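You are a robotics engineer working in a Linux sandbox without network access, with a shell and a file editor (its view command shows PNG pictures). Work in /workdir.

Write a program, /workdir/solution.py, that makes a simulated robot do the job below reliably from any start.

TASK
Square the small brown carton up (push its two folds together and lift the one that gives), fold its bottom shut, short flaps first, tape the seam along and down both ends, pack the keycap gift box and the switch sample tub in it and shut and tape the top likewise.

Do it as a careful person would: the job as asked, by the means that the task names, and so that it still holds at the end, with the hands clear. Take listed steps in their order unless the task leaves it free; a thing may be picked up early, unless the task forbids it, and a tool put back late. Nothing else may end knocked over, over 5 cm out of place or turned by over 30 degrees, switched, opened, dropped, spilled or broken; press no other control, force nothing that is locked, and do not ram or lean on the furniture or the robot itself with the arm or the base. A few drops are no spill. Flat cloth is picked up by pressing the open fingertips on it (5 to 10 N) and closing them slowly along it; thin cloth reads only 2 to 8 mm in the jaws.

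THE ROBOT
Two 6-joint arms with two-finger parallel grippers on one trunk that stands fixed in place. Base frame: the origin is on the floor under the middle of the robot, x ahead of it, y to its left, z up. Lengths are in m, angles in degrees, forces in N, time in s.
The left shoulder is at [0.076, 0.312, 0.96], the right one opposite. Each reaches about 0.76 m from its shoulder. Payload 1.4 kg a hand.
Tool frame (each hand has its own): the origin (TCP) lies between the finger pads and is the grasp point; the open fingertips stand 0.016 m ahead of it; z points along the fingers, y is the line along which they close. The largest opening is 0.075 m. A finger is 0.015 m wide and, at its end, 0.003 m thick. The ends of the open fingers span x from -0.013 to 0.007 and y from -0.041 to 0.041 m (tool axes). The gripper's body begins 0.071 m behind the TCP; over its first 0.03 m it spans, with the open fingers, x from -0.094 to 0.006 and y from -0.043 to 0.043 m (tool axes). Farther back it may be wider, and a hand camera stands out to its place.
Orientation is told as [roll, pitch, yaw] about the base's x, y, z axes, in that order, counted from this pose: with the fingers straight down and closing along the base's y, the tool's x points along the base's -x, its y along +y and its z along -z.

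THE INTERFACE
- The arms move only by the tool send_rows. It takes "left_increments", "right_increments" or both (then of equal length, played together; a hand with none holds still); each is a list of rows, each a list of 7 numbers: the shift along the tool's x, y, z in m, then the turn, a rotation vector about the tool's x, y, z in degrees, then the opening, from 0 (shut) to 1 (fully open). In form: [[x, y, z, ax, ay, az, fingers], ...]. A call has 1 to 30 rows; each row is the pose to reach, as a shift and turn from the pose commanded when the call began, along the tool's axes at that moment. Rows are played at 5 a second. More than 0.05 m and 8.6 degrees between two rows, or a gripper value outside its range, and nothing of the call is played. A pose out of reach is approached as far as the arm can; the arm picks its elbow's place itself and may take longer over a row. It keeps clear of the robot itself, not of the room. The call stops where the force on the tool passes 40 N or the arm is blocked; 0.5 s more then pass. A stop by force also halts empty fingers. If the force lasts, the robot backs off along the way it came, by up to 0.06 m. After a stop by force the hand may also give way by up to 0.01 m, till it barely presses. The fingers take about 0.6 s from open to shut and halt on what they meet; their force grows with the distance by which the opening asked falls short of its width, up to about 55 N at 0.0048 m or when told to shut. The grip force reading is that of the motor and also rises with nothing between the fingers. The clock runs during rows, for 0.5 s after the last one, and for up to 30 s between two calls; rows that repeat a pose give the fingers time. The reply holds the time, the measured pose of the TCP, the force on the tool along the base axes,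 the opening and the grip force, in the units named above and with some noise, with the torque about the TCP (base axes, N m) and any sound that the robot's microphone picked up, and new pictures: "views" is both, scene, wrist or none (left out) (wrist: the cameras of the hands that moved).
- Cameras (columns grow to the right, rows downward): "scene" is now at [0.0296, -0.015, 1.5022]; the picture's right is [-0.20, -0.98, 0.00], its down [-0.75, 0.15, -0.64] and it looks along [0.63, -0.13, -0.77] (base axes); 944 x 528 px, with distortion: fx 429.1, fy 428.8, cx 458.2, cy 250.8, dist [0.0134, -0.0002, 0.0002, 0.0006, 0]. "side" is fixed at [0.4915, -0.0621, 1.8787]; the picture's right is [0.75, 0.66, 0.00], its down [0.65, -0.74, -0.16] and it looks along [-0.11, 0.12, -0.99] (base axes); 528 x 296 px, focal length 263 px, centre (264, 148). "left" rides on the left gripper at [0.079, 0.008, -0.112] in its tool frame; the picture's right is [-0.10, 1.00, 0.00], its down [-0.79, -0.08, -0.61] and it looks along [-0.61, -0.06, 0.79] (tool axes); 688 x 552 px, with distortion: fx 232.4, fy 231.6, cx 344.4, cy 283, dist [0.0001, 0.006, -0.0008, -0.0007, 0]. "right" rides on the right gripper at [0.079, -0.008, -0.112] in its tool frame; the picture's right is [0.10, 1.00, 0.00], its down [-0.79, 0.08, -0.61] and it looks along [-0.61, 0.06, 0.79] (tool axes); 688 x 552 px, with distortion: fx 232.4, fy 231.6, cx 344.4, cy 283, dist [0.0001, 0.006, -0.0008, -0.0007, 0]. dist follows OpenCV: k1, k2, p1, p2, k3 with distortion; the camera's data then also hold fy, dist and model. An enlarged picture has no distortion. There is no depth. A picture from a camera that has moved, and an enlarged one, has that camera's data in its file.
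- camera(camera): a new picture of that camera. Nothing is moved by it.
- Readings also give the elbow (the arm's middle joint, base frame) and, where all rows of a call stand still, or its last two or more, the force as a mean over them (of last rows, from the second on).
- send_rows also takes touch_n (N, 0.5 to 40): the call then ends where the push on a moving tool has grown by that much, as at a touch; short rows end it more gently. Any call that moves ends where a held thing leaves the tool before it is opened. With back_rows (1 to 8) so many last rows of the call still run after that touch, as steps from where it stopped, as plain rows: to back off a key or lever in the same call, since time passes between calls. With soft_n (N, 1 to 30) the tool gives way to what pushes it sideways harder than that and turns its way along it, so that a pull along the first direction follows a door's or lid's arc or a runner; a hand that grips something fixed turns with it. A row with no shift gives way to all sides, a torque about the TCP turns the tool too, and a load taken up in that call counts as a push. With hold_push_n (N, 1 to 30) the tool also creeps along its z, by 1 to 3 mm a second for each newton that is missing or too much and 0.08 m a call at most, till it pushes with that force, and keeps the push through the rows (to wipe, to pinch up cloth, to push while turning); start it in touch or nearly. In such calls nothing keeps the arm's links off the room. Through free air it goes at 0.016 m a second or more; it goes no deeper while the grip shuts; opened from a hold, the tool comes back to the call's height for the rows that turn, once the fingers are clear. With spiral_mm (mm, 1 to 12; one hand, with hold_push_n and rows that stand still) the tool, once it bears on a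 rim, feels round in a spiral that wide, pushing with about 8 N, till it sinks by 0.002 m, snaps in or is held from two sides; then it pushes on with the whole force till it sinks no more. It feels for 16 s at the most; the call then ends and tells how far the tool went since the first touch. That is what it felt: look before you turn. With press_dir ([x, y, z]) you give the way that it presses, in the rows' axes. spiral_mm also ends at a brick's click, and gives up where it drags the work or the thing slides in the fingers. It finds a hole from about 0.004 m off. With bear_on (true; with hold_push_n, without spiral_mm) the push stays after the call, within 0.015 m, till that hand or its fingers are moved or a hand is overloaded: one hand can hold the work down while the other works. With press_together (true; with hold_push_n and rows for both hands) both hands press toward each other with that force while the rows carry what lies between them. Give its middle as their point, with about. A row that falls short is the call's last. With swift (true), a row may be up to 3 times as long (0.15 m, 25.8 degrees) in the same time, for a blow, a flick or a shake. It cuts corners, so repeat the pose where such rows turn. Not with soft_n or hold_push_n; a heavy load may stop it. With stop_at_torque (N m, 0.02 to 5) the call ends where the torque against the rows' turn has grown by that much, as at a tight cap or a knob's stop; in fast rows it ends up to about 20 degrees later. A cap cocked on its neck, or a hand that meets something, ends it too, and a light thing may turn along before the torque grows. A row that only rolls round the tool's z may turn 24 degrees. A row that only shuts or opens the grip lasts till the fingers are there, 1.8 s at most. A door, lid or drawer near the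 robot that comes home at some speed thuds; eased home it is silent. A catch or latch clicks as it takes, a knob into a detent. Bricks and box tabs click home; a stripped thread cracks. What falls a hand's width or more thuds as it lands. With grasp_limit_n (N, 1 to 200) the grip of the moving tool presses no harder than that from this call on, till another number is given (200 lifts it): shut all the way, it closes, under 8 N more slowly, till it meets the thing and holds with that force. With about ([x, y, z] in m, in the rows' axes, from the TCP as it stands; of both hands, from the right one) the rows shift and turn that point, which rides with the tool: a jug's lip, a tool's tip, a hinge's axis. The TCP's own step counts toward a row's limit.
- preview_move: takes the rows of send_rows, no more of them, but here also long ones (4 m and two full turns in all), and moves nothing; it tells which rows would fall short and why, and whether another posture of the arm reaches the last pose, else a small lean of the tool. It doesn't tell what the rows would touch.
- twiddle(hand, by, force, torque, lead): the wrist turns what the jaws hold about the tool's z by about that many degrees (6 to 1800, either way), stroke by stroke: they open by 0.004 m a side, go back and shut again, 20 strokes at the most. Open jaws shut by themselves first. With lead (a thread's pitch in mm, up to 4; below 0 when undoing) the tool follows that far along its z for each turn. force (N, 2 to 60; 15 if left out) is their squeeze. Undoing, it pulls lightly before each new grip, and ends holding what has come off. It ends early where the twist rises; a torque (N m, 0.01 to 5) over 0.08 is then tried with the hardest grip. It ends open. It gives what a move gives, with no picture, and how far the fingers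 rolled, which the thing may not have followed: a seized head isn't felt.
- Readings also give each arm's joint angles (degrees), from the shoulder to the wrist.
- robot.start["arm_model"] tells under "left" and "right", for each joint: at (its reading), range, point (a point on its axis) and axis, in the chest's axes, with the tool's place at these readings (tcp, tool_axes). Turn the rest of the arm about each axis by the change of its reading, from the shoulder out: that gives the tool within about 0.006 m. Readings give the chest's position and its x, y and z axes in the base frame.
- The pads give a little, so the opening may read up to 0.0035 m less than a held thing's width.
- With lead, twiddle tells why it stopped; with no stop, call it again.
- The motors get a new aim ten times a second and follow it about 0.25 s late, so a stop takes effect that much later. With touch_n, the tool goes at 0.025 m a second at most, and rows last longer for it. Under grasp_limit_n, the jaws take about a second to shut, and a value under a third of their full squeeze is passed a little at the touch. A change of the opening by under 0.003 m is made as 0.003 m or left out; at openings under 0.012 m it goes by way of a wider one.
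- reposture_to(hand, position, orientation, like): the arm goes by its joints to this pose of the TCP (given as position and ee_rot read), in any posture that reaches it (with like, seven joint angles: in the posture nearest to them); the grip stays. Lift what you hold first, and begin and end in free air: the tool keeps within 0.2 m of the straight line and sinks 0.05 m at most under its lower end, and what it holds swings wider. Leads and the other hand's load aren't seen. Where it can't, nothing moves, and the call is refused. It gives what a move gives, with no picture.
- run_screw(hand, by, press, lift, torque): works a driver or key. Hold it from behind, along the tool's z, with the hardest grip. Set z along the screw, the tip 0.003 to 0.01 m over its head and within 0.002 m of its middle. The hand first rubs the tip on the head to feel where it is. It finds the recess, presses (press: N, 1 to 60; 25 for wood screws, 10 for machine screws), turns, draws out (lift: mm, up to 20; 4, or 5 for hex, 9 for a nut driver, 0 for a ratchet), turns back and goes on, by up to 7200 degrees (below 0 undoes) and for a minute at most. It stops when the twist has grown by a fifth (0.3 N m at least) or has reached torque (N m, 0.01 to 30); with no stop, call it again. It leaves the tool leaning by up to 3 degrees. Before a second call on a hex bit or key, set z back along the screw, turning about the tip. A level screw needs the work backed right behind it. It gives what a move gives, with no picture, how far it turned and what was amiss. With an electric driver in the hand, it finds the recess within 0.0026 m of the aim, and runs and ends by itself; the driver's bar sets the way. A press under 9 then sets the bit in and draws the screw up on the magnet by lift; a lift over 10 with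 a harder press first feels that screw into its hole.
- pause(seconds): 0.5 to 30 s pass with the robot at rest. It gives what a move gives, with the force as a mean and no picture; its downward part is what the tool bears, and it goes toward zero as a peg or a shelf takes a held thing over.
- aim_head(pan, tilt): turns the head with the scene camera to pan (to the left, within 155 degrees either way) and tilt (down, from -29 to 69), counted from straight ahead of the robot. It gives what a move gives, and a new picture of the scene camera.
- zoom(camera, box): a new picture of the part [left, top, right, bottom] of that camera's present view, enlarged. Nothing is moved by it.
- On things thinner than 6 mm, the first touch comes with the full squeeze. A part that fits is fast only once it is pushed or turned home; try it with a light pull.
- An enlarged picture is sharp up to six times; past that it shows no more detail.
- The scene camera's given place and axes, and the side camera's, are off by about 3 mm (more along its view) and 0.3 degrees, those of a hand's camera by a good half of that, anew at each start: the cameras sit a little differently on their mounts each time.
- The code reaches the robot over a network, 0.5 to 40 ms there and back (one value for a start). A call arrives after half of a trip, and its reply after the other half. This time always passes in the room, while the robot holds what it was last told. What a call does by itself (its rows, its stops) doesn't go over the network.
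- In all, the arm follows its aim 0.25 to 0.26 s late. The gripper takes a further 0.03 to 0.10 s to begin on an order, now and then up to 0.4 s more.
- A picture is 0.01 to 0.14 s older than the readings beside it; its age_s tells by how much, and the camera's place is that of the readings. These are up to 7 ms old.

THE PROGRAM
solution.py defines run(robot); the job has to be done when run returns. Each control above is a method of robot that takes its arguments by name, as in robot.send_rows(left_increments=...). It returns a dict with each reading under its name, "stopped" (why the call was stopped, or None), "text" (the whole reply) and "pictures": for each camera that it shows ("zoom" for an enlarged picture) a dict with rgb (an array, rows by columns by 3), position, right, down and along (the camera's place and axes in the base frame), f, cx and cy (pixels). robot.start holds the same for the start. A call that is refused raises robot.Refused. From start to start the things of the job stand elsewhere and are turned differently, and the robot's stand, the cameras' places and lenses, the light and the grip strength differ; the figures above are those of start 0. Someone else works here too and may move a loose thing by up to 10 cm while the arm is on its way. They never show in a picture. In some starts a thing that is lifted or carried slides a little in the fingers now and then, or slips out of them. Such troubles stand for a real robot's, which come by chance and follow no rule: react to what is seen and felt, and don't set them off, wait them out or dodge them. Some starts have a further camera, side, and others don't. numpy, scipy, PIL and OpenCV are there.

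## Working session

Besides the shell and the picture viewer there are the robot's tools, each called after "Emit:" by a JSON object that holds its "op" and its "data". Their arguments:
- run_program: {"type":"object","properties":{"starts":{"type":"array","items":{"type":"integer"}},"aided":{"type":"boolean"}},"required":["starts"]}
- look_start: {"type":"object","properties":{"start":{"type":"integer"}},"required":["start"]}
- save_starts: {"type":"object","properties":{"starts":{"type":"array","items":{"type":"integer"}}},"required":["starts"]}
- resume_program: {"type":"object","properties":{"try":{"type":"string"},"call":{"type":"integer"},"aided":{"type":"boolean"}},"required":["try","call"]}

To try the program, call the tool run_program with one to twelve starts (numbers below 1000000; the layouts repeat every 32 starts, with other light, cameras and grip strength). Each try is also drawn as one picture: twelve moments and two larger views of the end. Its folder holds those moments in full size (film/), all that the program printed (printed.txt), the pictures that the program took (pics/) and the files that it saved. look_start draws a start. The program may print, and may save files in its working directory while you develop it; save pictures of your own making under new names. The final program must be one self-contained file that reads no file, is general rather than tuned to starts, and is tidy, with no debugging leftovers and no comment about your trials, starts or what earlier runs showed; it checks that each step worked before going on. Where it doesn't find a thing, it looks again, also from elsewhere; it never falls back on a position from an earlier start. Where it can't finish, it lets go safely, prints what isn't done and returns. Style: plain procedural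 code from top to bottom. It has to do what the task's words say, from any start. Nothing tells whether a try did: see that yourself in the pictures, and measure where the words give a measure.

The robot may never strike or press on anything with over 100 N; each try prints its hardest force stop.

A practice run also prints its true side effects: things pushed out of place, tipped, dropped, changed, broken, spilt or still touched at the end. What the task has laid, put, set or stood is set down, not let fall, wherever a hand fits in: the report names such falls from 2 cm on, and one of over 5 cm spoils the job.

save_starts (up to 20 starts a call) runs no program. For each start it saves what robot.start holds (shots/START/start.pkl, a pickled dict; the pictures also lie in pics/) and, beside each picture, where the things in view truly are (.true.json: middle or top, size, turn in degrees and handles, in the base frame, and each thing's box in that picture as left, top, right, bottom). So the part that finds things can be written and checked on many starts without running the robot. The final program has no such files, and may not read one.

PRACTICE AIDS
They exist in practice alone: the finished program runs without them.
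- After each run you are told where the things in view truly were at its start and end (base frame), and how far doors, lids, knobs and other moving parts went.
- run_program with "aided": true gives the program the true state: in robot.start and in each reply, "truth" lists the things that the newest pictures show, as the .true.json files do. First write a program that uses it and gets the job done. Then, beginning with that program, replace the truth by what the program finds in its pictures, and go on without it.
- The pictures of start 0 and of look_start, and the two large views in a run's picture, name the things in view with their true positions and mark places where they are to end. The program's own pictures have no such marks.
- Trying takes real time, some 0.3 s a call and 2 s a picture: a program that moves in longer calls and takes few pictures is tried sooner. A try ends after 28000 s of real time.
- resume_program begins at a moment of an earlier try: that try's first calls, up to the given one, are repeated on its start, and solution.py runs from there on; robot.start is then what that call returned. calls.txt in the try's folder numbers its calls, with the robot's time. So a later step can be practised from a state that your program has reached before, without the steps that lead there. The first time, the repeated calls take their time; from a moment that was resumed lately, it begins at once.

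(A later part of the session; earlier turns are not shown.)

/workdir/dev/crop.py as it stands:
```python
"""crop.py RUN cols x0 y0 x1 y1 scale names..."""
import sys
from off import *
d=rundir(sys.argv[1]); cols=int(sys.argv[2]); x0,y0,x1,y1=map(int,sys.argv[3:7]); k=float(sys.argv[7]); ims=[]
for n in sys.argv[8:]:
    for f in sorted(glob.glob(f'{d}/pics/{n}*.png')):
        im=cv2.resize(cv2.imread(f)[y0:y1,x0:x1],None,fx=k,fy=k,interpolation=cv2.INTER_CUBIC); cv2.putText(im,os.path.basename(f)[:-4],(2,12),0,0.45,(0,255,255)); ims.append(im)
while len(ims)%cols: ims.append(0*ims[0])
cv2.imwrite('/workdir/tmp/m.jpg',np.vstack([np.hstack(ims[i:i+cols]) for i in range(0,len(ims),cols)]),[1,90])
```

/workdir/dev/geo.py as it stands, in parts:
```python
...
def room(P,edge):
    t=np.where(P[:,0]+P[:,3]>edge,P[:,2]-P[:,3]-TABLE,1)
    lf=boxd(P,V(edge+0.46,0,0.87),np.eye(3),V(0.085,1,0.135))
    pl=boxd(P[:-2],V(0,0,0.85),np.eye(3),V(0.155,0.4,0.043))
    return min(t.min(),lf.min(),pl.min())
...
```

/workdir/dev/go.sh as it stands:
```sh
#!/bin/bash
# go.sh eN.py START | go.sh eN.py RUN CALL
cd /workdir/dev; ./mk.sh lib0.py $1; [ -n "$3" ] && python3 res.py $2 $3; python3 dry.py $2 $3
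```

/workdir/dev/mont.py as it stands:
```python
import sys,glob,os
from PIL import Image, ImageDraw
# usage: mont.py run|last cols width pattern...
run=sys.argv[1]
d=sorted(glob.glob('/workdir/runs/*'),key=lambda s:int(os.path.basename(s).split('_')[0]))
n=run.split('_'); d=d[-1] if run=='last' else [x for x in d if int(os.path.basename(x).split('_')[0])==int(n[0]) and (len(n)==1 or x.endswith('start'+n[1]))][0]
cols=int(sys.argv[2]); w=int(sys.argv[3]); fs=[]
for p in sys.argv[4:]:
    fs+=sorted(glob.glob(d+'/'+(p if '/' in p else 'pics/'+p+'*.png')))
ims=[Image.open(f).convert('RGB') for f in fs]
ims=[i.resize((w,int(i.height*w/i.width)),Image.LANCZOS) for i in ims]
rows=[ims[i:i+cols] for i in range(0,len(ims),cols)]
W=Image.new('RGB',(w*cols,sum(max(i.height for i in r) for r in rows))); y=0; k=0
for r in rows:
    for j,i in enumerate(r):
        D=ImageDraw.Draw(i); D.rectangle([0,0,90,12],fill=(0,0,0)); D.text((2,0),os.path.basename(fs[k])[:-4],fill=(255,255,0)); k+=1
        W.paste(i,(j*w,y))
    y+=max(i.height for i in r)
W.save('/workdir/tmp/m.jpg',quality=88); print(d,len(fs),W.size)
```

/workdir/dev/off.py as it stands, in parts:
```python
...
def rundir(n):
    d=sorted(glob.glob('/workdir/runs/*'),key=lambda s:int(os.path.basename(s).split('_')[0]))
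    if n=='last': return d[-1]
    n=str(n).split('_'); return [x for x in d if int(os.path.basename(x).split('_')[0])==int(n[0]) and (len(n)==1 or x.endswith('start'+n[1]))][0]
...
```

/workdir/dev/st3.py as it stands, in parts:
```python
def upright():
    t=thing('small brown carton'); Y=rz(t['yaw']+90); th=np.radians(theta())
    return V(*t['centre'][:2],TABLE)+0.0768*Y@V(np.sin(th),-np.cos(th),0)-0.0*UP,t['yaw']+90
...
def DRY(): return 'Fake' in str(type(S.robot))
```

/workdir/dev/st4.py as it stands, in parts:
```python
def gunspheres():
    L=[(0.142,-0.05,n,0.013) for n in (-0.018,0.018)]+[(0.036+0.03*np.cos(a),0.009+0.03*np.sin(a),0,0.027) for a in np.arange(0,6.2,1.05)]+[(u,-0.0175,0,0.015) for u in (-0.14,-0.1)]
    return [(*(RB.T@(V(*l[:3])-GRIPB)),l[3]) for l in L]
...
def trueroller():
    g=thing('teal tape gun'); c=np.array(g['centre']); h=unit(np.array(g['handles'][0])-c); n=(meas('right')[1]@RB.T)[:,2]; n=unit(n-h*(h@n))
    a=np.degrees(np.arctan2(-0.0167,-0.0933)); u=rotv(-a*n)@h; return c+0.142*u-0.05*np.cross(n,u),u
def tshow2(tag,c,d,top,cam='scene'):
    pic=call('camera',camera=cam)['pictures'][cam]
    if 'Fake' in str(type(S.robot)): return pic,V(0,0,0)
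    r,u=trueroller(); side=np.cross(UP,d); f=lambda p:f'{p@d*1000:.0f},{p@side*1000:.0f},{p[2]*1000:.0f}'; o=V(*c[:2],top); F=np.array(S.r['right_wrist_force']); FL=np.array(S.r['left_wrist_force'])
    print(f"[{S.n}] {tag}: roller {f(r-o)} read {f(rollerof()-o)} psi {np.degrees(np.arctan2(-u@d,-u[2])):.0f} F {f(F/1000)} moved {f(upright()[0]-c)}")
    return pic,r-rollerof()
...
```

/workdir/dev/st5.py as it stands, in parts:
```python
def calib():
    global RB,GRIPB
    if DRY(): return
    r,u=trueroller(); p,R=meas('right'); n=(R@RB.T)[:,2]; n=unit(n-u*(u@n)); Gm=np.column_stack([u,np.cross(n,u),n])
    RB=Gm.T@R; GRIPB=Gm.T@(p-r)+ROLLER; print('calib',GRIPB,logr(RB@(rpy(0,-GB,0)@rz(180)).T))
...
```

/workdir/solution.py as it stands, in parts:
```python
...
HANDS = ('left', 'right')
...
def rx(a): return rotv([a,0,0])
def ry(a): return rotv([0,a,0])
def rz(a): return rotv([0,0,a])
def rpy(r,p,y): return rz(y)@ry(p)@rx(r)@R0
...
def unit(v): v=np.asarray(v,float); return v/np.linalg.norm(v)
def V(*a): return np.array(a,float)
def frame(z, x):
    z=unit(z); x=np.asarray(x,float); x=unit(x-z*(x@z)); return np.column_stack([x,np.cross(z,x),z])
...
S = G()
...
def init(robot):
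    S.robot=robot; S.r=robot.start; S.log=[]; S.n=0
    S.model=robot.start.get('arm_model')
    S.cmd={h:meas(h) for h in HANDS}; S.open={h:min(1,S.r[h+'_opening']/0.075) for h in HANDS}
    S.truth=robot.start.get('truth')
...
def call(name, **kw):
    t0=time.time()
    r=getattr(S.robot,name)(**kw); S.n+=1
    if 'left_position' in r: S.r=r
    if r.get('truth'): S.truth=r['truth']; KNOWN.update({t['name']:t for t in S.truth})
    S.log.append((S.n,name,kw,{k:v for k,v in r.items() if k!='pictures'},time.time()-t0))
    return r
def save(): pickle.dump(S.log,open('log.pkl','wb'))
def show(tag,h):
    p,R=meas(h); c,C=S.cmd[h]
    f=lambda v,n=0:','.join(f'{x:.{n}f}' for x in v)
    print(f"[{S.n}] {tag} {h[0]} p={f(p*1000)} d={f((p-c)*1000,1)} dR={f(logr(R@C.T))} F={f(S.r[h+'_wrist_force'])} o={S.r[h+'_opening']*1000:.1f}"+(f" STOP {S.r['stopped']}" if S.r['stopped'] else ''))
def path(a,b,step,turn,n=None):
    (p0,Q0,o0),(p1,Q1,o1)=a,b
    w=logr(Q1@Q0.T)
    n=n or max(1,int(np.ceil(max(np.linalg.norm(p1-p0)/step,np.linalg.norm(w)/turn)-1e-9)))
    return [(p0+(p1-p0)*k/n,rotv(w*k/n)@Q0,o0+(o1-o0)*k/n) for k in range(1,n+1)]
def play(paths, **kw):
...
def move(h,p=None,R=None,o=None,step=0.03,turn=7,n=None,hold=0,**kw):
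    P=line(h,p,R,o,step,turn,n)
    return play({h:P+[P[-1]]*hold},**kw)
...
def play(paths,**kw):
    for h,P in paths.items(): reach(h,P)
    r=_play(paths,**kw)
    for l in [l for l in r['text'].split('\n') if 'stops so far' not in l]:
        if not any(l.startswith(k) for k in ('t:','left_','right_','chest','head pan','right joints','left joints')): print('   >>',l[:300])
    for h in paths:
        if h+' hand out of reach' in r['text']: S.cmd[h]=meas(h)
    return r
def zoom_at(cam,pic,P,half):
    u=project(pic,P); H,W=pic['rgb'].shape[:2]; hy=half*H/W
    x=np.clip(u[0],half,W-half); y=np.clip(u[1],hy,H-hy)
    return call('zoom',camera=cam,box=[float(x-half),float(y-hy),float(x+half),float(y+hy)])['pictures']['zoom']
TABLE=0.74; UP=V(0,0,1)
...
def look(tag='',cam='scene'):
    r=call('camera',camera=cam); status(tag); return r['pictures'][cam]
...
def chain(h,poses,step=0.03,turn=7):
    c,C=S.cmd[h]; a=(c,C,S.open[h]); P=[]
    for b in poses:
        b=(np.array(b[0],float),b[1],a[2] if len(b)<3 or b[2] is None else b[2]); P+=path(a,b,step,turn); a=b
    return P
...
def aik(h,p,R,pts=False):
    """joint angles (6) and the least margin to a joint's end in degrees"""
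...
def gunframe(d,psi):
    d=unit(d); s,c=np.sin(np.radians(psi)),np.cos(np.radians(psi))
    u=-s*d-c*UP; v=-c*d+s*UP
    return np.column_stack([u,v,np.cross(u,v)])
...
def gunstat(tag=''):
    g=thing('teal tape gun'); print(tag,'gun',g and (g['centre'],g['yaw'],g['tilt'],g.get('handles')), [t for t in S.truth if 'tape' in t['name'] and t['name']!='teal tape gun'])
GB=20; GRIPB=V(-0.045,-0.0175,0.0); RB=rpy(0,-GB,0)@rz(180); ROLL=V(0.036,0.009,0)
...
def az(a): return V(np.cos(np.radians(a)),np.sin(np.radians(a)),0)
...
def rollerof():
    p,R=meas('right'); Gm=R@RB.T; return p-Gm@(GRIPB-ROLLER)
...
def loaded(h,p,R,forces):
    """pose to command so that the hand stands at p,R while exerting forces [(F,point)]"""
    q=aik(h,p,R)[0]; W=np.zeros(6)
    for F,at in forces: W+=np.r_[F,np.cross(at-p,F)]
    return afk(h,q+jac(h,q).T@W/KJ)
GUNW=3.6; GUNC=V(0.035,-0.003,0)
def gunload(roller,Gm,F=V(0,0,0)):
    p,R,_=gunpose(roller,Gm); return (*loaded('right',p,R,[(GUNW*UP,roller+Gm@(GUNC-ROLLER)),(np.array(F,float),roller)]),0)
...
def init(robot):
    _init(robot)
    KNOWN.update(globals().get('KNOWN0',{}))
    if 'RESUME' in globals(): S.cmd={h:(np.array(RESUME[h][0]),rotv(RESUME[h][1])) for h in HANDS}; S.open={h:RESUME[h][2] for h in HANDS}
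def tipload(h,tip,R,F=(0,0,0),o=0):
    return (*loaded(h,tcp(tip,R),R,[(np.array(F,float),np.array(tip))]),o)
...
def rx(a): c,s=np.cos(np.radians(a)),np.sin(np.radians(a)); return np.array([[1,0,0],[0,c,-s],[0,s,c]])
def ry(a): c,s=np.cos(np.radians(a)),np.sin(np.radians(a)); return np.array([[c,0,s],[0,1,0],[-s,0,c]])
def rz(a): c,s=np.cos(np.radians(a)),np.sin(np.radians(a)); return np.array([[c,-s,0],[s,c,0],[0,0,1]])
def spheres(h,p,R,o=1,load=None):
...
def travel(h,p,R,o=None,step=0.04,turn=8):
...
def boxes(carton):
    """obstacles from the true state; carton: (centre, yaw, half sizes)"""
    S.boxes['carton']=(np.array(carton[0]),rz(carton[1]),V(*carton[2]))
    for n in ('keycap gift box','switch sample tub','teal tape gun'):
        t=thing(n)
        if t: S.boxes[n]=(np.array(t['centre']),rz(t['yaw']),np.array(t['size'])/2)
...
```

Emit:
{"op": "resume_program", "data": {"try": "050_start18", "call": 91, "aided": true}}

```text
start 18: the program ran to its end; ended at 264 s after 57 calls; force stops 0; side effects: parcel gun is still touched; picture: runs/053_start18/film.png
truly, at the start (base frame, m): small brown carton middle [0.476, -0.118, 0.742], turned -89.0 degrees; keycap gift box middle [0.51, 0.196, 0.758], turned -162.0 degrees; small brown carton inside top [0.431, -0.119, 0.818], turned -89.0 degrees; switch sample tub middle [0.338, 0.175, 0.761], turned 173.0 degrees; small brown carton front bottom flap middle [0.387, -0.119, 0.742], turned to 0.0 degrees (shut 90.0, open 0.0); small brown carton left bottom flap middle [0.39, -0.084, 0.748], turned to 0.0 degrees (shut 90.0, open 0.0); small brown carton back bottom flap middle [0.389, -0.269, 0.751], turned to 0.0 degrees (shut 90.0, open 0.0); small brown carton left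 wall middle [0.475, -0.083, 0.748], turned to 2.0 degrees (shut 90.0, open 0.0); small brown carton back wall middle [0.478, -0.268, 0.751], turned to 178.0 degrees (shut 90.0, open 0.0); small brown carton left top flap middle [0.56, -0.082, 0.748], turned to 0.0 degrees (shut 90.0, open 0.0); small brown carton front top flap middle [0.565, -0.117, 0.742], turned to 0.0 degrees (shut 90.0, open 0.0); small brown carton back top flap middle [0.567, -0.267, 0.751], turned to 0.0 degrees (shut 90.0, open 0.0); folded green t-shirt middle [0.436, 0.514, 0.77], turned -89.0 degrees; folded green t-shirt middle [0.433, 0.505, 0.75], turned -91.0 degrees; macro pad leaflet middle [0.721, -0.2, 0.873], turned 90.0 degrees; teal tape gun middle [0.554, -0.506, 0.769], turned 3.0 degrees
truly, at the end (base frame, m): small brown carton middle [0.402, -0.171, 0.866], turned -29.0 degrees; keycap gift box middle [0.51, 0.204, 0.758], turned -167.0 degrees; small brown carton inside top [0.439, -0.104, 0.911], turned -29.0 degrees; switch sample tub middle [0.338, 0.175, 0.761], turned 173.0 degrees; teal tape gun middle [0.467, -0.44, 1.0], turned -51.0 degrees; small brown carton front bottom flap middle [0.421, -0.137, 0.917], turned to 90.4 degrees (shut 90.0, open 0.0); small brown carton right bottom flap middle [0.508, -0.139, 0.909], turned to 96.5 degrees (shut 90.0, open 0.0); small brown carton right wall middle [0.54, -0.159, 0.866], turned to 87.4 degrees (shut 90.0, open 0.0); folded green t-shirt middle [0.436, 0.514, 0.77], turned -89.0 degrees; folded green t-shirt middle [0.433, 0.505, 0.75], turned -91.0 degrees; small brown carton front top flap middle [0.402, -0.171, 0.778], turned to -0.1 degrees (shut 90.0, open 0.0); small brown carton back bottom flap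 middle [0.464, -0.073, 0.917], turned to 90.5 degrees (shut 90.0, open 0.0); small brown carton right top flap middle [0.54, -0.159, 0.782], turned to -0.0 degrees (shut 90.0, open 0.0); small brown carton left bottom flap middle [0.377, -0.071, 0.91], turned to 94.2 degrees (shut 90.0, open 0.0); macro pad leaflet middle [0.721, -0.2, 0.873], turned 90.0 degrees; small brown carton back wall middle [0.482, -0.039, 0.866], turned to 92.6 degrees (shut 90.0, open 0.0)
truly, parts that move: small brown carton front bottom flap turns from 90 (shut) to 0 (open) degrees: 0 at the start, 0 to 90.4 on the way, 90.4 at the end; small brown carton left bottom flap turns from 90 (shut) to 0 (open) degrees: 0 at the start, 0 to 94.2 on the way, 94.2 at the end; small brown carton back bottom flap turns from 90 (shut) to 0 (open) degrees: 0 at the start, 0 to 90.5 on the way, 90.5 at the end; small brown carton left wall turns from 90 (shut) to 0 (open) degrees: 2 at the start, 2 to 87.4 on the way, 87.4 at the end; small brown carton back wall turns from 90 (shut) to 0 (open) degrees: 178 at the start, 92.6 to 178 on the way, 92.6 at the end; small brown carton left top flap turns from 90 (shut) to 0 (open) degrees: 0 at the start, 0 to 0 on the way, -0 at the end; small brown carton front top flap turns from 90 (shut) to 0 (open) degrees: 0 at the start, -0.1 to 5.8 on the way, -0.1 at the end; small brown carton back top flap turns from 90 (shut) to 0 (open) degrees: 0 at the start, -5 to 1.1 on the way, 0.3 at the end
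1.]: roller -136,2,-56 read -136,0,-55 psi -10 F -5,-2,-3 moved 0,0,0
[8] -0.1255 -0.055 -10 5 0 b=[ 0.  0. -1.]: roller -125,4,-56 read -119,1,-55 psi -10 F -7,-0,-2 moved 0,0,0
   >> heard: rip
[10] -0.1255 -0.02 -10 5 0 b=[ 0. -1. -0.]: roller -126,7,-22 read -119,2,-21 psi -10 F -2,3,-6 moved 0,0,0
[12] -0.1255 -0.012 -8 1.2 0 b=[ 0. -1. -0.]: roller -125,2,-13 read -123,0,-12 psi -8 F 1,2,-7 moved 0,0,0
[14] -0.1255 0.014 -5 0.6 0 b=[ 0. -0. -1.]: roller -121,0,13 read -118,-1,14 psi -6 F 4,2,-7 moved 0,0,0
   >> heard: rip
[16] -0.1 0.012 -3 0 -0.7 b=[ 1.  0. -0.]: roller -104,1,10 read -102,-1,13 psi -2 F 4,2,-7 moved 0,0,0
[18] -0.085 0.012 -3 0 -6 b=[ 5.  1. -0.]: roller -95,1,10 read -91,-1,12 psi -1 F -3,-0,4 moved 0,0,0
   >> heard: rip, rip
[20] -0.04 0.012 -3 0 -6 b=[ 9.  2. -0.]: roller -49,1,11 read -47,-2,13 psi -1 F -3,-1,5 moved 0,0,0
   >> heard: rip
[22] 0 0.012 -3 0 -6 b=[10.  3. -0.]: roller -6,1,10 read -2,-1,13 psi -0 F -3,-1,5 moved 0,0,0
   >> heard: rip, rip
[27] 0.04 0.012 15 0 -6 b=[ 9.  4. -0.]: roller 34,1,10 read 41,-2,17 psi 18 F -2,-1,5 moved 0,7,0
   >> heard: rip, rip
[29] 0.07 0.012 35 0 -6 b=[ 8.  1. -0.]: roller 61,4,10 read 72,4,16 psi 39 F -1,1,5 moved -0,8,0
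   >> heard: rip
[31] 0.095 0.012 50 0 -6 b=[ 8. -3. -0.]: roller 83,1,11 read 96,6,14 psi 55 F -1,1,4 moved -0,8,0
[33] 0.105 0.012 52 0 -1.2 b=[ 6. -2. -0.]: roller 96,-6,12 read 107,-0,16 psi 57 F -2,2,-3 moved -0,8,0
[35] 0.1285 0.01 52 0 -0.6 b=[ 2. -1. -0.]: roller 124,-8,4 read 136,-3,9 psi 56 F -1,1,-5 moved -0,8,0
[37] 0.1285 0.01 52 0 -0.6 b=[-1. -1. -0.]: roller 123,-8,2 read 133,-0,8 psi 55 F 2,-1,-4 moved -0,8,0
[39] 0.1255 -0.015 52 -0.7 0 b=[-0.  4.  2.]: roller 124,-15,-22 read 135,-7,-18 psi 54 F 1,1,-2 moved -0,8,0
[41] 0.1255 -0.025 52 -6 0 b=[-0.  1.  1.]: roller 116,-5,-28 read 124,4,-24 psi 56 F 4,2,-4 moved -8,2,0
[43] 0.1255 -0.055 52 -6 0 b=[-0. -1.  1.]: roller 116,-6,-58 read 125,3,-54 psi 56 F 7,0,-2 moved -8,2,0
[45] 0.1255 -0.06 42 -5 0 b=[-0. -1. -1.]: roller 118,-5,-66 read 125,-0,-58 psi 45 F 7,2,-5 moved -8,2,0
   >> heard: snap
[47] 0.1255 -0.06 35 -5 0 b=[-0.  3. -5.]: roller 120,-11,-62 read 125,-7,-53 psi 38 F 8,-0,-3 moved -8,2,0
[49] 0.1455 -0.06 35 0 0 b=[-1.  2. -2.]: roller 136,-0,-74 read 148,2,-64 psi 37 F -0,-0,-3 moved -8,2,0
[51] 0.1555 -0.06 45 0 0 b=[-1.  1. -1.]: roller 142,-3,-69 read 155,2,-62 psi 48 F 0,-1,-1 moved -8,2,0
[56] done C=402,-171,866 y-29 t90 Kbf=90.5 Fbf=90.4 Lbf=94.2 Rbf=96.5 Kw=92.6 Rw=87.4
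```

```bash
cd /workdir/dev; python3 mont.py last 2 800 '*zoom' 'film/11*'; tail -3 ../runs/053_start18/calls.txt
```

```text
/workdir/runs/053_start18 2 (1600, 500)
146 263.8 s send_rows
147 263.8 s camera
148 263.8 s zoom
```

View /workdir/tmp/m.jpg

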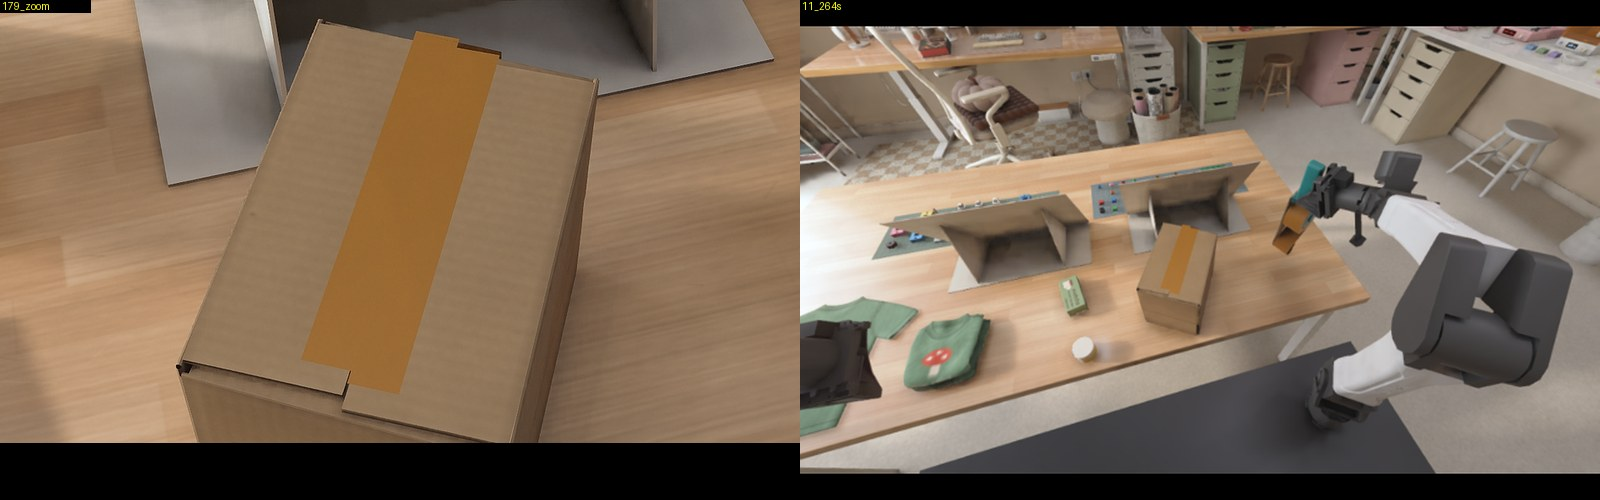

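```bash
cd /workdir/dev; ls ../runs/053_start18/pics | grep png | tr '\n' ' '; python3 crop.py last 4 370 250 490 380 3.2 153 155 157 159 161 163 165 167 169 171 173 178
```

```text
121_scene.png 122_scene.png 124_scene.png 125_scene.png 127_scene.png 129_scene.png 131_scene.png 133_scene.png 135_scene.png 137_scene.png 139_scene.png 141_scene.png 143_scene.png 149_scene.png 151_scene.png 153_scene.png 155_scene.png 157_scene.png 159_scene.png 161_scene.png 163_scene.png 165_scene.png 167_scene.png 169_scene.png 171_scene.png 173_scene.png 178_scene.png 179_zoom.png 
```

View /workdir/tmp/m.jpg

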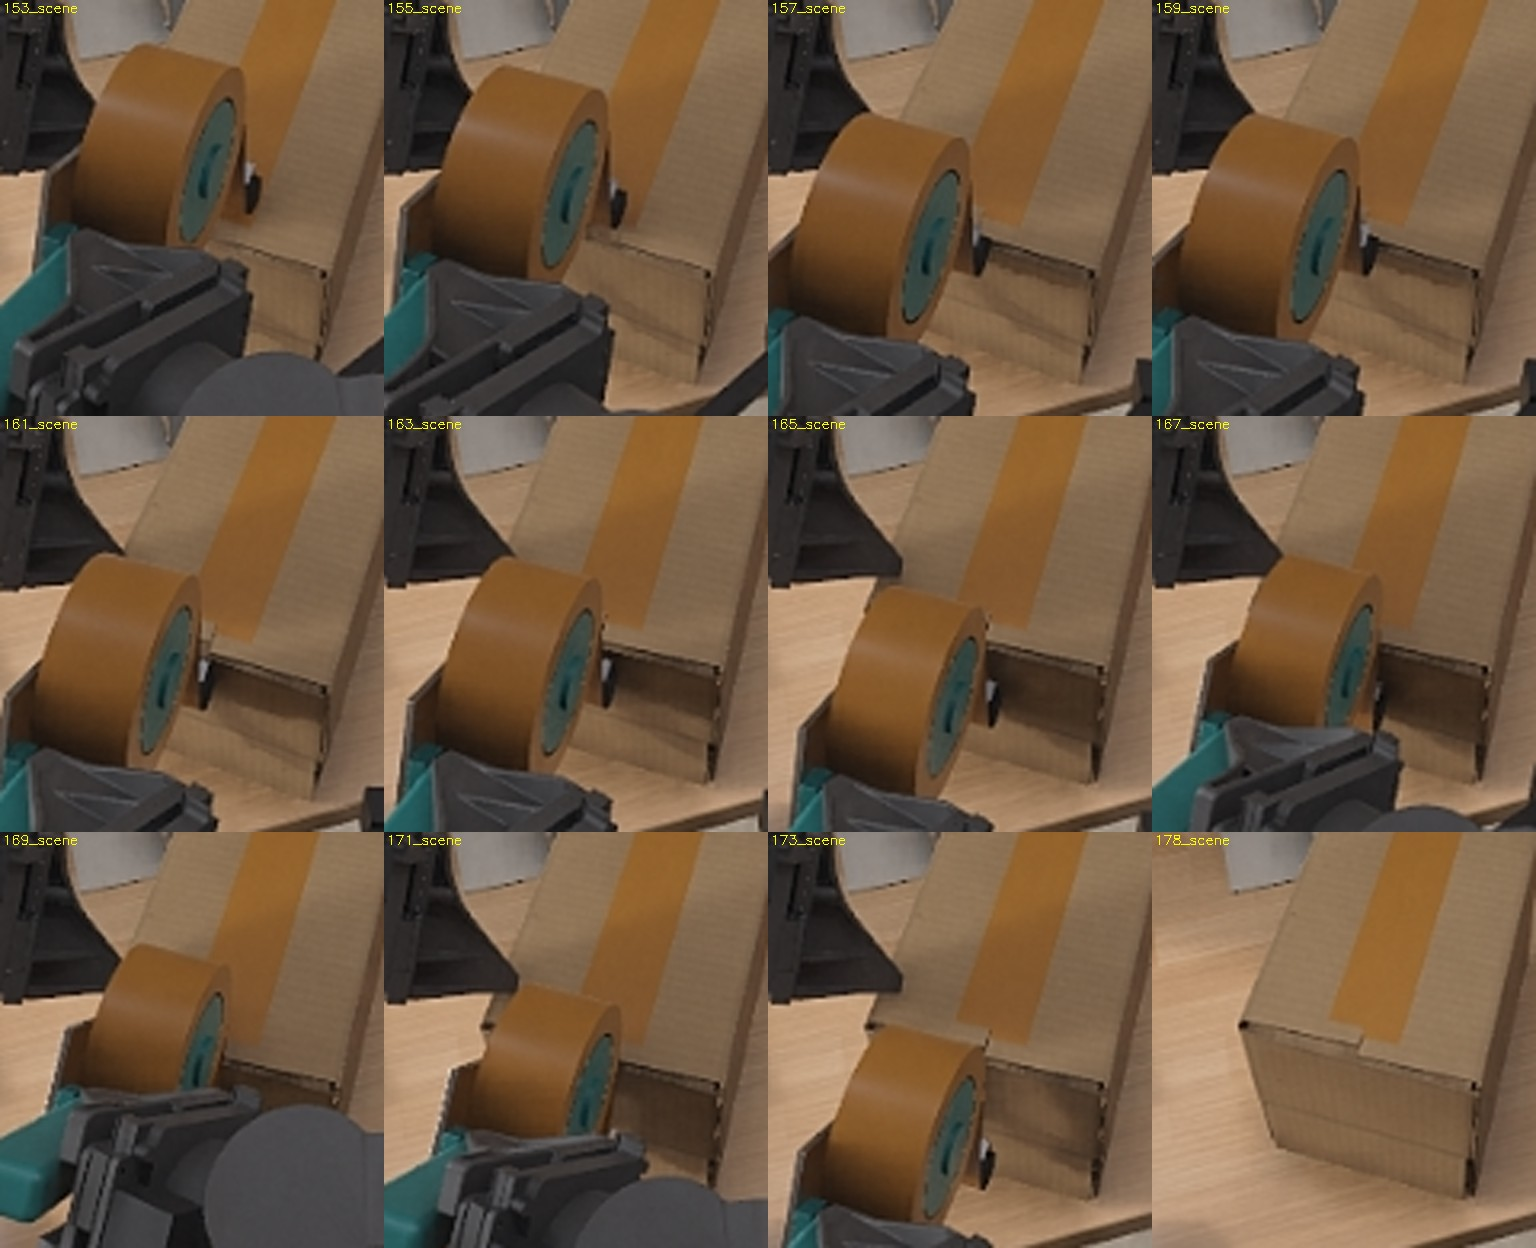

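```bash
cd /workdir/dev; cat > /workdir/tmp/t2.py <<'E'
import sys; sys.path.insert(0,'/workdir/dev')
from off import *
L=pickle.load(open(rundir(sys.argv[1])+'/log.pkl','rb')); K={}; last=''
for n,name,kw,r,dt in L:
    if name=='send_rows': last=' '.join(l for l in r['text'].split('\n') if 'heard' in l); R=rpy(*r['right_ee_rot'])
    if name!='camera' or not r.get('truth'): continue
    K.update({t['name']:t for t in r['truth']}); g=K['teal tape gun']; c=K['small brown carton']
    if n<3: continue
    d=az(c['yaw']+180); sd=np.cross(UP,d); h=unit(np.array(g['handles'][0])-g['centre']); n0=(R@RB.T)[:,2]
    # n: perpendicular to h, with n_z=cos(tilt)
    nz=np.cos(np.radians(g['tilt'])); A=np.linspace(-25,25,501)+np.degrees(np.arctan2(n0[1],n0[0])); N=np.array([np.sqrt(1-nz*nz)*az(a)+nz*UP for a in A]); nn=N[np.argmin(abs(N@h))]
    print(n,'tilt',g['tilt'],'n.d',round(np.degrees(nn@d),1),'read n.d',round(np.degrees(n0@d),1),'read tilt',round(np.degrees(np.arccos(n0[2])),1),'h',(np.array([h@d,h@sd,h[2]])).round(2),last); last=''
E
python3 /workdir/tmp/t2.py 53; python3 /workdir/tmp/t2.py 52 | tail -12
```

```text
3 tilt 91 n.d 22.4 read n.d -0.2 read tilt 89.5 h [0.02 0.01 1.  ] 
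4 tilt 91 n.d 22.4 read n.d -0.2 read tilt 89.5 h [0.02 0.01 1.  ] 
6 tilt 90 n.d 24.2 read n.d -0.0 read tilt 88.9 h [0. 0. 1.] 
8 tilt 90 n.d 23.3 read n.d -1.0 read tilt 89.0 h [0. 0. 1.] 
10 tilt 90 n.d 23.4 read n.d -0.9 read tilt 88.7 h [ 0.01 -0.01  1.  ] heard: rip
12 tilt 90 n.d 0.7 read n.d -0.3 read tilt 88.5 h [ 0.04 -0.    1.  ] 
14 tilt 90 n.d 0.7 read n.d -0.5 read tilt 88.8 h [ 0.08 -0.    1.  ] 
16 tilt 90 n.d -0.5 read n.d -0.2 read tilt 88.9 h [0.14 0.   0.99] heard: rip
18 tilt 90 n.d -1.4 read n.d 0.4 read tilt 88.9 h [0.16 0.   0.99] 
20 tilt 90 n.d 1.7 read n.d 0.3 read tilt 89.1 h [ 0.17 -0.    0.99] heard: rip, rip
22 tilt 90 n.d -0.2 read n.d 0.1 read tilt 89.3 h [0.17 0.   0.98] heard: rip
27 tilt 90 n.d 0.3 read n.d 0.3 read tilt 89.6 h [ 0.48 -0.    0.88] heard: rip, rip
29 tilt 90 n.d 0.7 read n.d 0.8 read tilt 89.1 h [ 0.76 -0.01  0.65] heard: rip, rip
31 tilt 89 n.d 0.3 read n.d 1.7 read tilt 88.5 h [ 0.91 -0.01  0.42] heard: rip
33 tilt 89 n.d -0.7 read n.d 1.1 read tilt 89.0 h [0.92 0.   0.39] 
35 tilt 89 n.d -1.2 read n.d 0.5 read tilt 89.1 h [0.91 0.01 0.41] 
37 tilt 89 n.d -1.6 read n.d 0.9 read tilt 89.1 h [0.91 0.02 0.42] 
39 tilt 91 n.d -2.4 read n.d -0.3 read tilt 90.3 h [0.9  0.04 0.43] 
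41 tilt 90 n.d 2.3 read n.d 4.8 read tilt 89.1 h [ 0.91 -0.04  0.41] 
43 tilt 89 n.d 1.9 read n.d 4.8 read tilt 88.6 h [ 0.91 -0.04  0.41] 
45 tilt 90 n.d 3.5 read n.d 4.9 read tilt 89.1 h [ 0.82 -0.05  0.58] 
47 tilt 91 n.d 2.9 read n.d 4.3 read tilt 90.1 h [ 0.74 -0.03  0.67] heard: snap
49 tilt 89 n.d 2.9 read n.d 4.6 read tilt 89.2 h [ 0.74 -0.05  0.67] 
51 tilt 90 n.d 3.3 read n.d 4.7 read tilt 89.2 h [ 0.85 -0.05  0.53] 
56 tilt 92 n.d 31.0 read n.d 29.7 read tilt 89.2 h [ 0.3  -0.16  0.94] 
21 tilt 88 n.d -2.9 read n.d -2.6 read tilt 90.5 h [ 0.49 -0.01  0.87] heard: rip, snap, rip, snap
23 tilt 82 n.d -0.8 read n.d -3.3 read tilt 84.2 h [ 0.62 -0.1   0.78] 
25 tilt 87 n.d -1.8 read n.d -3.2 read tilt 88.4 h [ 0.76 -0.01  0.65] 
27 tilt 86 n.d 1.3 read n.d 0.6 read tilt 87.5 h [ 0.87 -0.05  0.5 ] 
29 tilt 88 n.d 1.7 read n.d 0.9 read tilt 88.6 h [ 0.88 -0.04  0.47] heard: rip
31 tilt 88 n.d 1.7 read n.d 1.1 read tilt 88.6 h [ 0.88 -0.04  0.48] 
34 tilt 88 n.d 1.9 read n.d 2.1 read tilt 89.4 h [ 0.79 -0.05  0.61] 
36 tilt 88 n.d 3.2 read n.d 2.7 read tilt 89.9 h [ 0.69 -0.06  0.72] heard: snap
38 tilt 88 n.d 2.1 read n.d 2.3 read tilt 90.7 h [ 0.57 -0.05  0.82] 
40 tilt 90 n.d 2.3 read n.d 1.6 read tilt 92.1 h [ 0.44 -0.02  0.9 ] 
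42 tilt 89 n.d 2.2 read n.d 1.5 read tilt 91.8 h [ 0.43 -0.03  0.9 ] 
44 tilt 88 n.d 2.5 read n.d 2.0 read tilt 90.9 h [ 0.45 -0.05  0.89] 
```

```bash
cd /workdir/dev
cat > e7.py <<'E'
def run(robot):
    init(robot)
    try:
        look(); c,yaw=upright(); zc=TABLE+0.176; S.load['right']=gunspheres(); boxes((c+0.09*UP,yaw,(0.078,0.113,0.088))); S.boxes.pop('teal tape gun',0)
        calib(); d=az(yaw+90); top=zc+0.003; o=V(*c[:2],top); Q=np.column_stack([d,np.cross(UP,d),UP]); b=V(0.008,0.002,0); X=0.1255
        def go(x,z,psi,fx=0,fz=0,tries=1,tol=0.004):
            free=V(fx==0,1,fz==0)
            for i in range(tries):
                r=play({'right':chain('right',[gunload(o+Q@(V(x,0,z)+b),gunframe(d,psi),Q@V(fx,0,fz))],0.006,3)})
                if r['stopped'] or 'leant' in r['text']: raise RuntimeError('stop')
                tshow2(f'{x} {z} {psi} {fx} {fz} b={(b*1000).round()}',c,d,top)
                e=(V(x,0,z)-Q.T@((rollerof() if DRY() else trueroller()[0])-o))*free; b[:]=np.clip(b+0.7*e,-0.03,0.03)
                if abs(e).max()<tol: break
            return r['text']
        go(0.07,0.012,35,0,-6); go(0.09,0.012,48,0,-6); go(0.106,0.012,48,0,-6,tries=2); go(0.108,0.012,48,0,-2)
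        go(X,0.0,48,-0.5,-0.5); go(X,-0.008,48,-1.5,tries=2); go(X,-0.008,48,-5,tries=2); t=go(X,-0.03,48,-5); t+=go(X,-0.05,48,-5)
        if 'rip' not in t: go(X,-0.05,70,-5); go(X,-0.02,70,-5); go(X,-0.06,70,-5)
        for psi in (42,35,28):
            if 'snap' in go(X,-0.06,psi,-5): break
        go(X+0.02,-0.06,psi); go(X+0.03,-0.06,45); move('right',S.cmd['right'][0]+0.1*UP+0.02*d)
        move('left',S.cmd['left'][0]+0.07*UP)
        travel('right',*gunload(V(0.45,-0.42,0.85),gunframe(az(120),10)))
        pic=look('done'); zoom_at('scene',pic,o+0.05*d,90)
    finally:
        save()
E
./go.sh "st1.py st2.py st3.py st4.py st5.py e7.py" 53_18 118
```

```text
dry ok 46 calls 44 s; margins {'left': 32, 'right': 5}
```

Emit:
{"op": "resume_program", "data": {"try": "053_start18", "call": 118, "aided": true}}

```text
start 18: the program ran to its end; ended at 259 s after 32 calls; force stops 0; side effects: parcel gun is still touched; picture: runs/054_start18/film.png
truly, at the start (base frame, m): small brown carton middle [0.476, -0.118, 0.742], turned -89.0 degrees; keycap gift box middle [0.51, 0.196, 0.758], turned -162.0 degrees; small brown carton inside top [0.431, -0.119, 0.818], turned -89.0 degrees; switch sample tub middle [0.338, 0.175, 0.761], turned 173.0 degrees; small brown carton front bottom flap middle [0.387, -0.119, 0.742], turned to 0.0 degrees (shut 90.0, open 0.0); small brown carton left bottom flap middle [0.39, -0.084, 0.748], turned to 0.0 degrees (shut 90.0, open 0.0); small brown carton back bottom flap middle [0.389, -0.269, 0.751], turned to 0.0 degrees (shut 90.0, open 0.0); small brown carton left wall middle [0.475, -0.083, 0.748], turned to 2.0 degrees (shut 90.0, open 0.0); small brown carton back wall middle [0.478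, -0.268, 0.751], turned to 178.0 degrees (shut 90.0, open 0.0); small brown carton left top flap middle [0.56, -0.082, 0.748], turned to 0.0 degrees (shut 90.0, open 0.0); small brown carton front top flap middle [0.565, -0.117, 0.742], turned to 0.0 degrees (shut 90.0, open 0.0); small brown carton back top flap middle [0.567, -0.267, 0.751], turned to 0.0 degrees (shut 90.0, open 0.0); folded green t-shirt middle [0.436, 0.514, 0.77], turned -89.0 degrees; folded green t-shirt middle [0.433, 0.505, 0.75], turned -91.0 degrees; macro pad leaflet middle [0.721, -0.2, 0.873], turned 90.0 degrees; teal tape gun middle [0.554, -0.506, 0.769], turned 3.0 degrees
truly, at the end (base frame, m): small brown carton middle [0.396, -0.165, 0.866], turned -30.0 degrees; keycap gift box middle [0.51, 0.204, 0.758], turned -167.0 degrees; small brown carton inside top [0.435, -0.099, 0.911], turned -30.0 degrees; switch sample tub middle [0.338, 0.175, 0.761], turned 173.0 degrees; teal tape gun middle [0.467, -0.437, 1.008], turned -46.0 degrees; small brown carton left bottom flap middle [0.374, -0.064, 0.91], turned to 94.2 degrees (shut 90.0, open 0.0); small brown carton back bottom flap middle [0.46, -0.069, 0.917], turned to 90.5 degrees (shut 90.0, open 0.0); small brown carton left wall middle [0.342, -0.044, 0.866], turned to 87.4 degrees (shut 90.0, open 0.0); small brown carton back wall middle [0.48, -0.036, 0.866], turned to 92.6 degrees (shut 90.0, open 0.0); small brown carton front bottom flap middle [0.416, -0.132, 0.917], turned to 90.4 degrees (shut 90.0, open 0.0); small brown carton right bottom flap middle [0.503, -0.137, 0.909], turned to 96.6 degrees (shut 90.0, open 0.0); small brown carton left top flap middle [0.342, -0.044, 0.782], turned to -0.0 degrees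 (shut 90.0, open 0.0); small brown carton back top flap middle [0.479, -0.037, 0.778], turned to 1.1 degrees (shut 90.0, open 0.0); small brown carton right wall middle [0.534, -0.157, 0.866], turned to 87.4 degrees (shut 90.0, open 0.0); small brown carton front top flap middle [0.397, -0.164, 0.778], turned to 1.2 degrees (shut 90.0, open 0.0); small brown carton right top flap middle [0.534, -0.157, 0.782], turned to -0.0 degrees (shut 90.0, open 0.0)
truly, parts that move: small brown carton front bottom flap turns from 90 (shut) to 0 (open) degrees: 0 at the start, 0 to 90.4 on the way, 90.4 at the end; small brown carton left bottom flap turns from 90 (shut) to 0 (open) degrees: 0 at the start, 0 to 94.2 on the way, 94.2 at the end; small brown carton back bottom flap turns from 90 (shut) to 0 (open) degrees: 0 at the start, 0 to 90.5 on the way, 90.5 at the end; small brown carton left wall turns from 90 (shut) to 0 (open) degrees: 2 at the start, 2 to 87.4 on the way, 87.4 at the end; small brown carton back wall turns from 90 (shut) to 0 (open) degrees: 178 at the start, 92.6 to 178 on the way, 92.6 at the end; small brown carton left top flap turns from 90 (shut) to 0 (open) degrees: 0 at the start, 0 to 0 on the way, -0 at the end; small brown carton front top flap turns from 90 (shut) to 0 (open) degrees: 0 at the start, 0 to 5.8 on the way, 1.2 at the end; small brown carton back top flap turns from 90 (shut) to 0 (open) degrees: 0 at the start, -4.7 to 1.1 on the way, 1.1 at the end
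[1]  C=386,-174,866 y-33 t90 Kbf=90.5 Fbf=90.4 Lbf=94.2 Rbf=96.6 Ktf=-4.5 Ftf=5.7 Kw=92.6 Lw=87.4 Rw=87.4
calib [-0.0456 -0.0135 -0.0027] [-0.0163 -0.3448  5.4097]
   >> heard: rip, rip
[3] 0.07 0.012 35 0 -6 b=[8. 2. 0.]: roller 70,1,12 read 74,4,13 psi 37 F 1,-1,6 moved -1,1,0
   >> heard: rip
[5] 0.09 0.012 48 0 -6 b=[8. 1. 0.]: roller 87,2,12 read 92,6,13 psi 51 F -2,3,1 moved -1,1,0
   >> heard: rip
[7] 0.106 0.012 48 0 -6 b=[10. -0.  0.]: roller 106,-3,11 read 110,4,13 psi 51 F -1,1,1 moved -1,1,0
[9] 0.108 0.012 48 0 -2 b=[10.  2.  0.]: roller 112,-4,12 read 115,3,15 psi 51 F 0,-2,-0 moved -1,1,0
[11] 0.1255 0.0 48 -0.5 -0.5 b=[8. 4. 0.]: roller 129,1,-4 read 132,7,-0 psi 50 F -2,0,-3 moved -1,1,0
[13] 0.1255 -0.008 48 -1.5 0 b=[8. 4. 0.]: roller 126,3,-10 read 128,10,-6 psi 51 F -1,0,-3 moved -1,1,0
   >> heard: rip
[15] 0.1255 -0.008 48 -5 0 b=[8. 2. 2.]: roller 125,1,-9 read 124,10,-5 psi 51 F 5,1,-4 moved -1,1,0
   >> heard: rip
[17] 0.1255 -0.03 48 -5 0 b=[8. 1. 3.]: roller 127,-3,-29 read 125,7,-25 psi 50 F 6,-0,-2 moved -1,1,0
   >> heard: rip
[19] 0.1255 -0.05 48 -5 0 b=[8. 3. 2.]: roller 124,-0,-48 read 126,9,-45 psi 51 F 4,-1,-1 moved -1,1,0
[21] 0.1255 -0.06 42 -5 0 b=[8. 3. 1.]: roller 125,1,-60 read 125,8,-55 psi 45 F 6,-0,-8 moved -1,1,0
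   >> heard: snap
[23] 0.1255 -0.06 35 -5 0 b=[8. 2. 1.]: roller 128,-2,-60 read 126,4,-55 psi 36 F 7,1,-4 moved -1,1,0
[25] 0.1455 -0.06 35 0 0 b=[8. 3. 1.]: roller 149,1,-63 read 153,3,-58 psi 36 F -3,3,-6 moved -1,1,0
[27] 0.1555 -0.06 45 0 0 b=[6. 3. 3.]: roller 156,-2,-62 read 161,3,-57 psi 47 F -0,-0,-3 moved -1,1,0
[31] done C=396,-165,866 y-30 t90 Kbf=90.5 Fbf=90.4 Lbf=94.2 Rbf=96.6 Ktf=1.1 Ftf=1.2 Kw=92.6 Lw=87.4 Rw=87.4
```

```bash
cd /workdir/dev; python3 mont.py last 1 800 '*zoom'; tail -1 ../runs/054_start18/calls.txt
```

```text
/workdir/runs/054_start18 1 (800, 443)
150 258.6 s zoom
```

View /workdir/tmp/m.jpg

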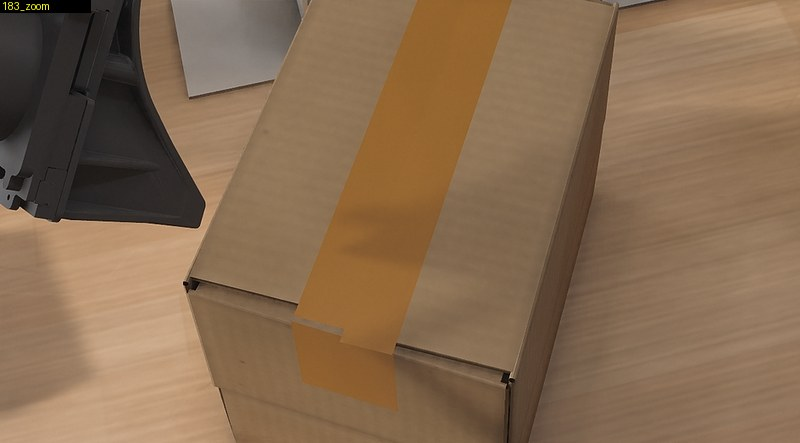

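```bash
cd /workdir/dev
cat > st6.py <<'E'
def pin(h,P,yaw,style,gap=0.0,F=0.0,W=0.0):
    """shut fingertips on an end wall, at the axis through P"""
    sg=-1 if h=='left' else 1; Y=rz(yaw); inw=Y@V(0,sg,0); tip=P-(0.1135+gap)*inw; lean,swing,turn=style
    z=Y@ry(-swing)@rx(sg*lean)@-UP; R=frame(z,Y@V(-1,0,0))@rz(turn)
    return tipload(h,tip-(0.007 if R[:,0]@inw>0 else -0.007)*R[:,0],R,F*inw+W*UP,0)
def pinstyle(h,stages):
    sg=-1 if h=='left' else 1
    def score(st):
        s=99
        for P,yaw in stages:
            p,R,_=pin(h,P,yaw,st); B=spheres(h,p,R,0)[2:]; B=B[np.linalg.norm(B[:,:3]-P,axis=1)<0.3]; inw=rz(yaw)@V(0,sg,0)
            out=-(B[:,:3]-P)@inw-0.1135-B[:,3]; rad=np.linalg.norm(np.cross(B[:,:3]-P,inw),axis=1)-B[:,3]
            s=min(s,aik(h,p,R)[1],1000*np.maximum(out,rad-0.17).min()+5,1000*room(spheres(h,p,R,0),('carton',))-20)
        return min(s,18)-0.03*abs(st[0]-50)-0.01*abs(st[1]-20)-0.01*abs(abs(st[2])-20)
    st=max(((l,s,t) for l in (35,45,55,65) for s in (-20,0,20,40,60,80) for t in (-60,-40,-20,20,40,60)),key=score); print(h,st,score(st)); return st
def tipover(c,yaw,p=0.055,deep=0.08,F=7):
    P0=V(*c[:2],TABLE+0.179-deep)-p*az(yaw); y1=10; P1=V(S.edge+0.07,-0.03,P0[2]+0.006); R=np.hypot(0.078+p,0.179-deep)
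    P2=V(S.edge+0.13,-0.03,TABLE+R+0.02); P3=V(S.edge+0.17,-0.03,TABLE+0.078+p)
    st={h:pinstyle(h,[(P0,yaw),(P1,y1),(P2,y1),(P3,y1)]) for h in HANDS}
    pl=lambda f,step=0.03,**k:play({h:chain(h,f(h),step) for h in HANDS},**k)
    for h in HANDS: travel(h,*pin(h,P0+0.02*UP,yaw,st[h],0.04))
    pl(lambda h:[pin(h,P0,yaw,st[h],0.012)],0.02); look('near'); [show('near',h) for h in HANDS]
    pl(lambda h:[pin(h,P0,yaw,st[h],F=F)],0.005); look('held'); [show('held',h) for h in HANDS]
    H=lambda h,P,y:pin(h,P,y,st[h],F=F,W=0.45)
    def line2(Pa,ya,Pb,yb,n):
        play({h:[H(h,Pa+(Pb-Pa)*k,ya+(yb-ya)*k) for k in np.linspace(0,1,n+1)[1:]] for h in HANDS}); look(f'{Pb.round(3)}')
    line2(P0,yaw,P1,y1,20); Pm=(P1+P2)/2; line2(P1,y1,Pm,y1,10); line2(Pm,y1,P2,y1,10); call('pause',seconds=2); look('wait'); [show('up',h) for h in HANDS]
    line2(P2,y1,P3,y1,12); [show('down',h) for h in HANDS]
    pl(lambda h:[pin(h,P3,y1,st[h],0.012)],0.006); pl(lambda h:[pin(h,P3+0.03*UP,y1,st[h],0.05)]); look('free')
def parkgun(c2,yaw):
    G2=rz(yaw); p2=c2+G2@V(-0.045,-0.0175,0.0); R2=G2@rpy(0,-GB,0)@rz(180); S.boxes.pop('teal tape gun',0)
    L=lambda dz:(*loaded('right',p2+dz*UP,R2,[(GUNW*UP*(dz>0),c2+G2@GUNC)]),0)
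    travel('right',*L(0.08)); move('right',*L(0.012),step=0.015); move('right',*L(0),step=0.004); show('down','right')
    move('right',o=0.6); move('right',p2-0.08*R2[:,2]); S.load['right']=None; S.boxes['teal tape gun']=(c2,G2,V(0.155,0.063,0.029)); look(); gunstat()
E
cat > e7.py <<'E'
def run(robot):
    init(robot)
    try:
        look(); c,yaw=upright(); S.load['right']=gunspheres(); boxes((c+0.09*UP,yaw,(0.078,0.113,0.09)))
        parkgun(V(0.5667,-0.5244,0.769),38)
        tipover(c,yaw)
    finally:
        save()
E
./go.sh "st1.py st2.py st3.py st4.py st5.py st6.py e7.py" 54_18 150
```

```text
left (35, 0, 20) -2.538647558701566
right (35, 60, -60) -10.051226924434616
UNREACH right 12 32 [ 0.4966 -0.4158  0.8556] [ 34.  17. -36.] [-28.  71.  32.  88.  54.   9.]

    with contextlib.redirect_stdout(buf): runpy.run_path('/workdir/solution.py')['run'](f)
  File "/workdir/solution.py", line 551, in run
  File "/workdir/solution.py", line 532, in tipover
  File "/workdir/solution.py", line 283, in travel
  File "/workdir/solution.py", line 124, in play
  File "/workdir/solution.py", line 175, in reach
 RuntimeError('unreachable')
```

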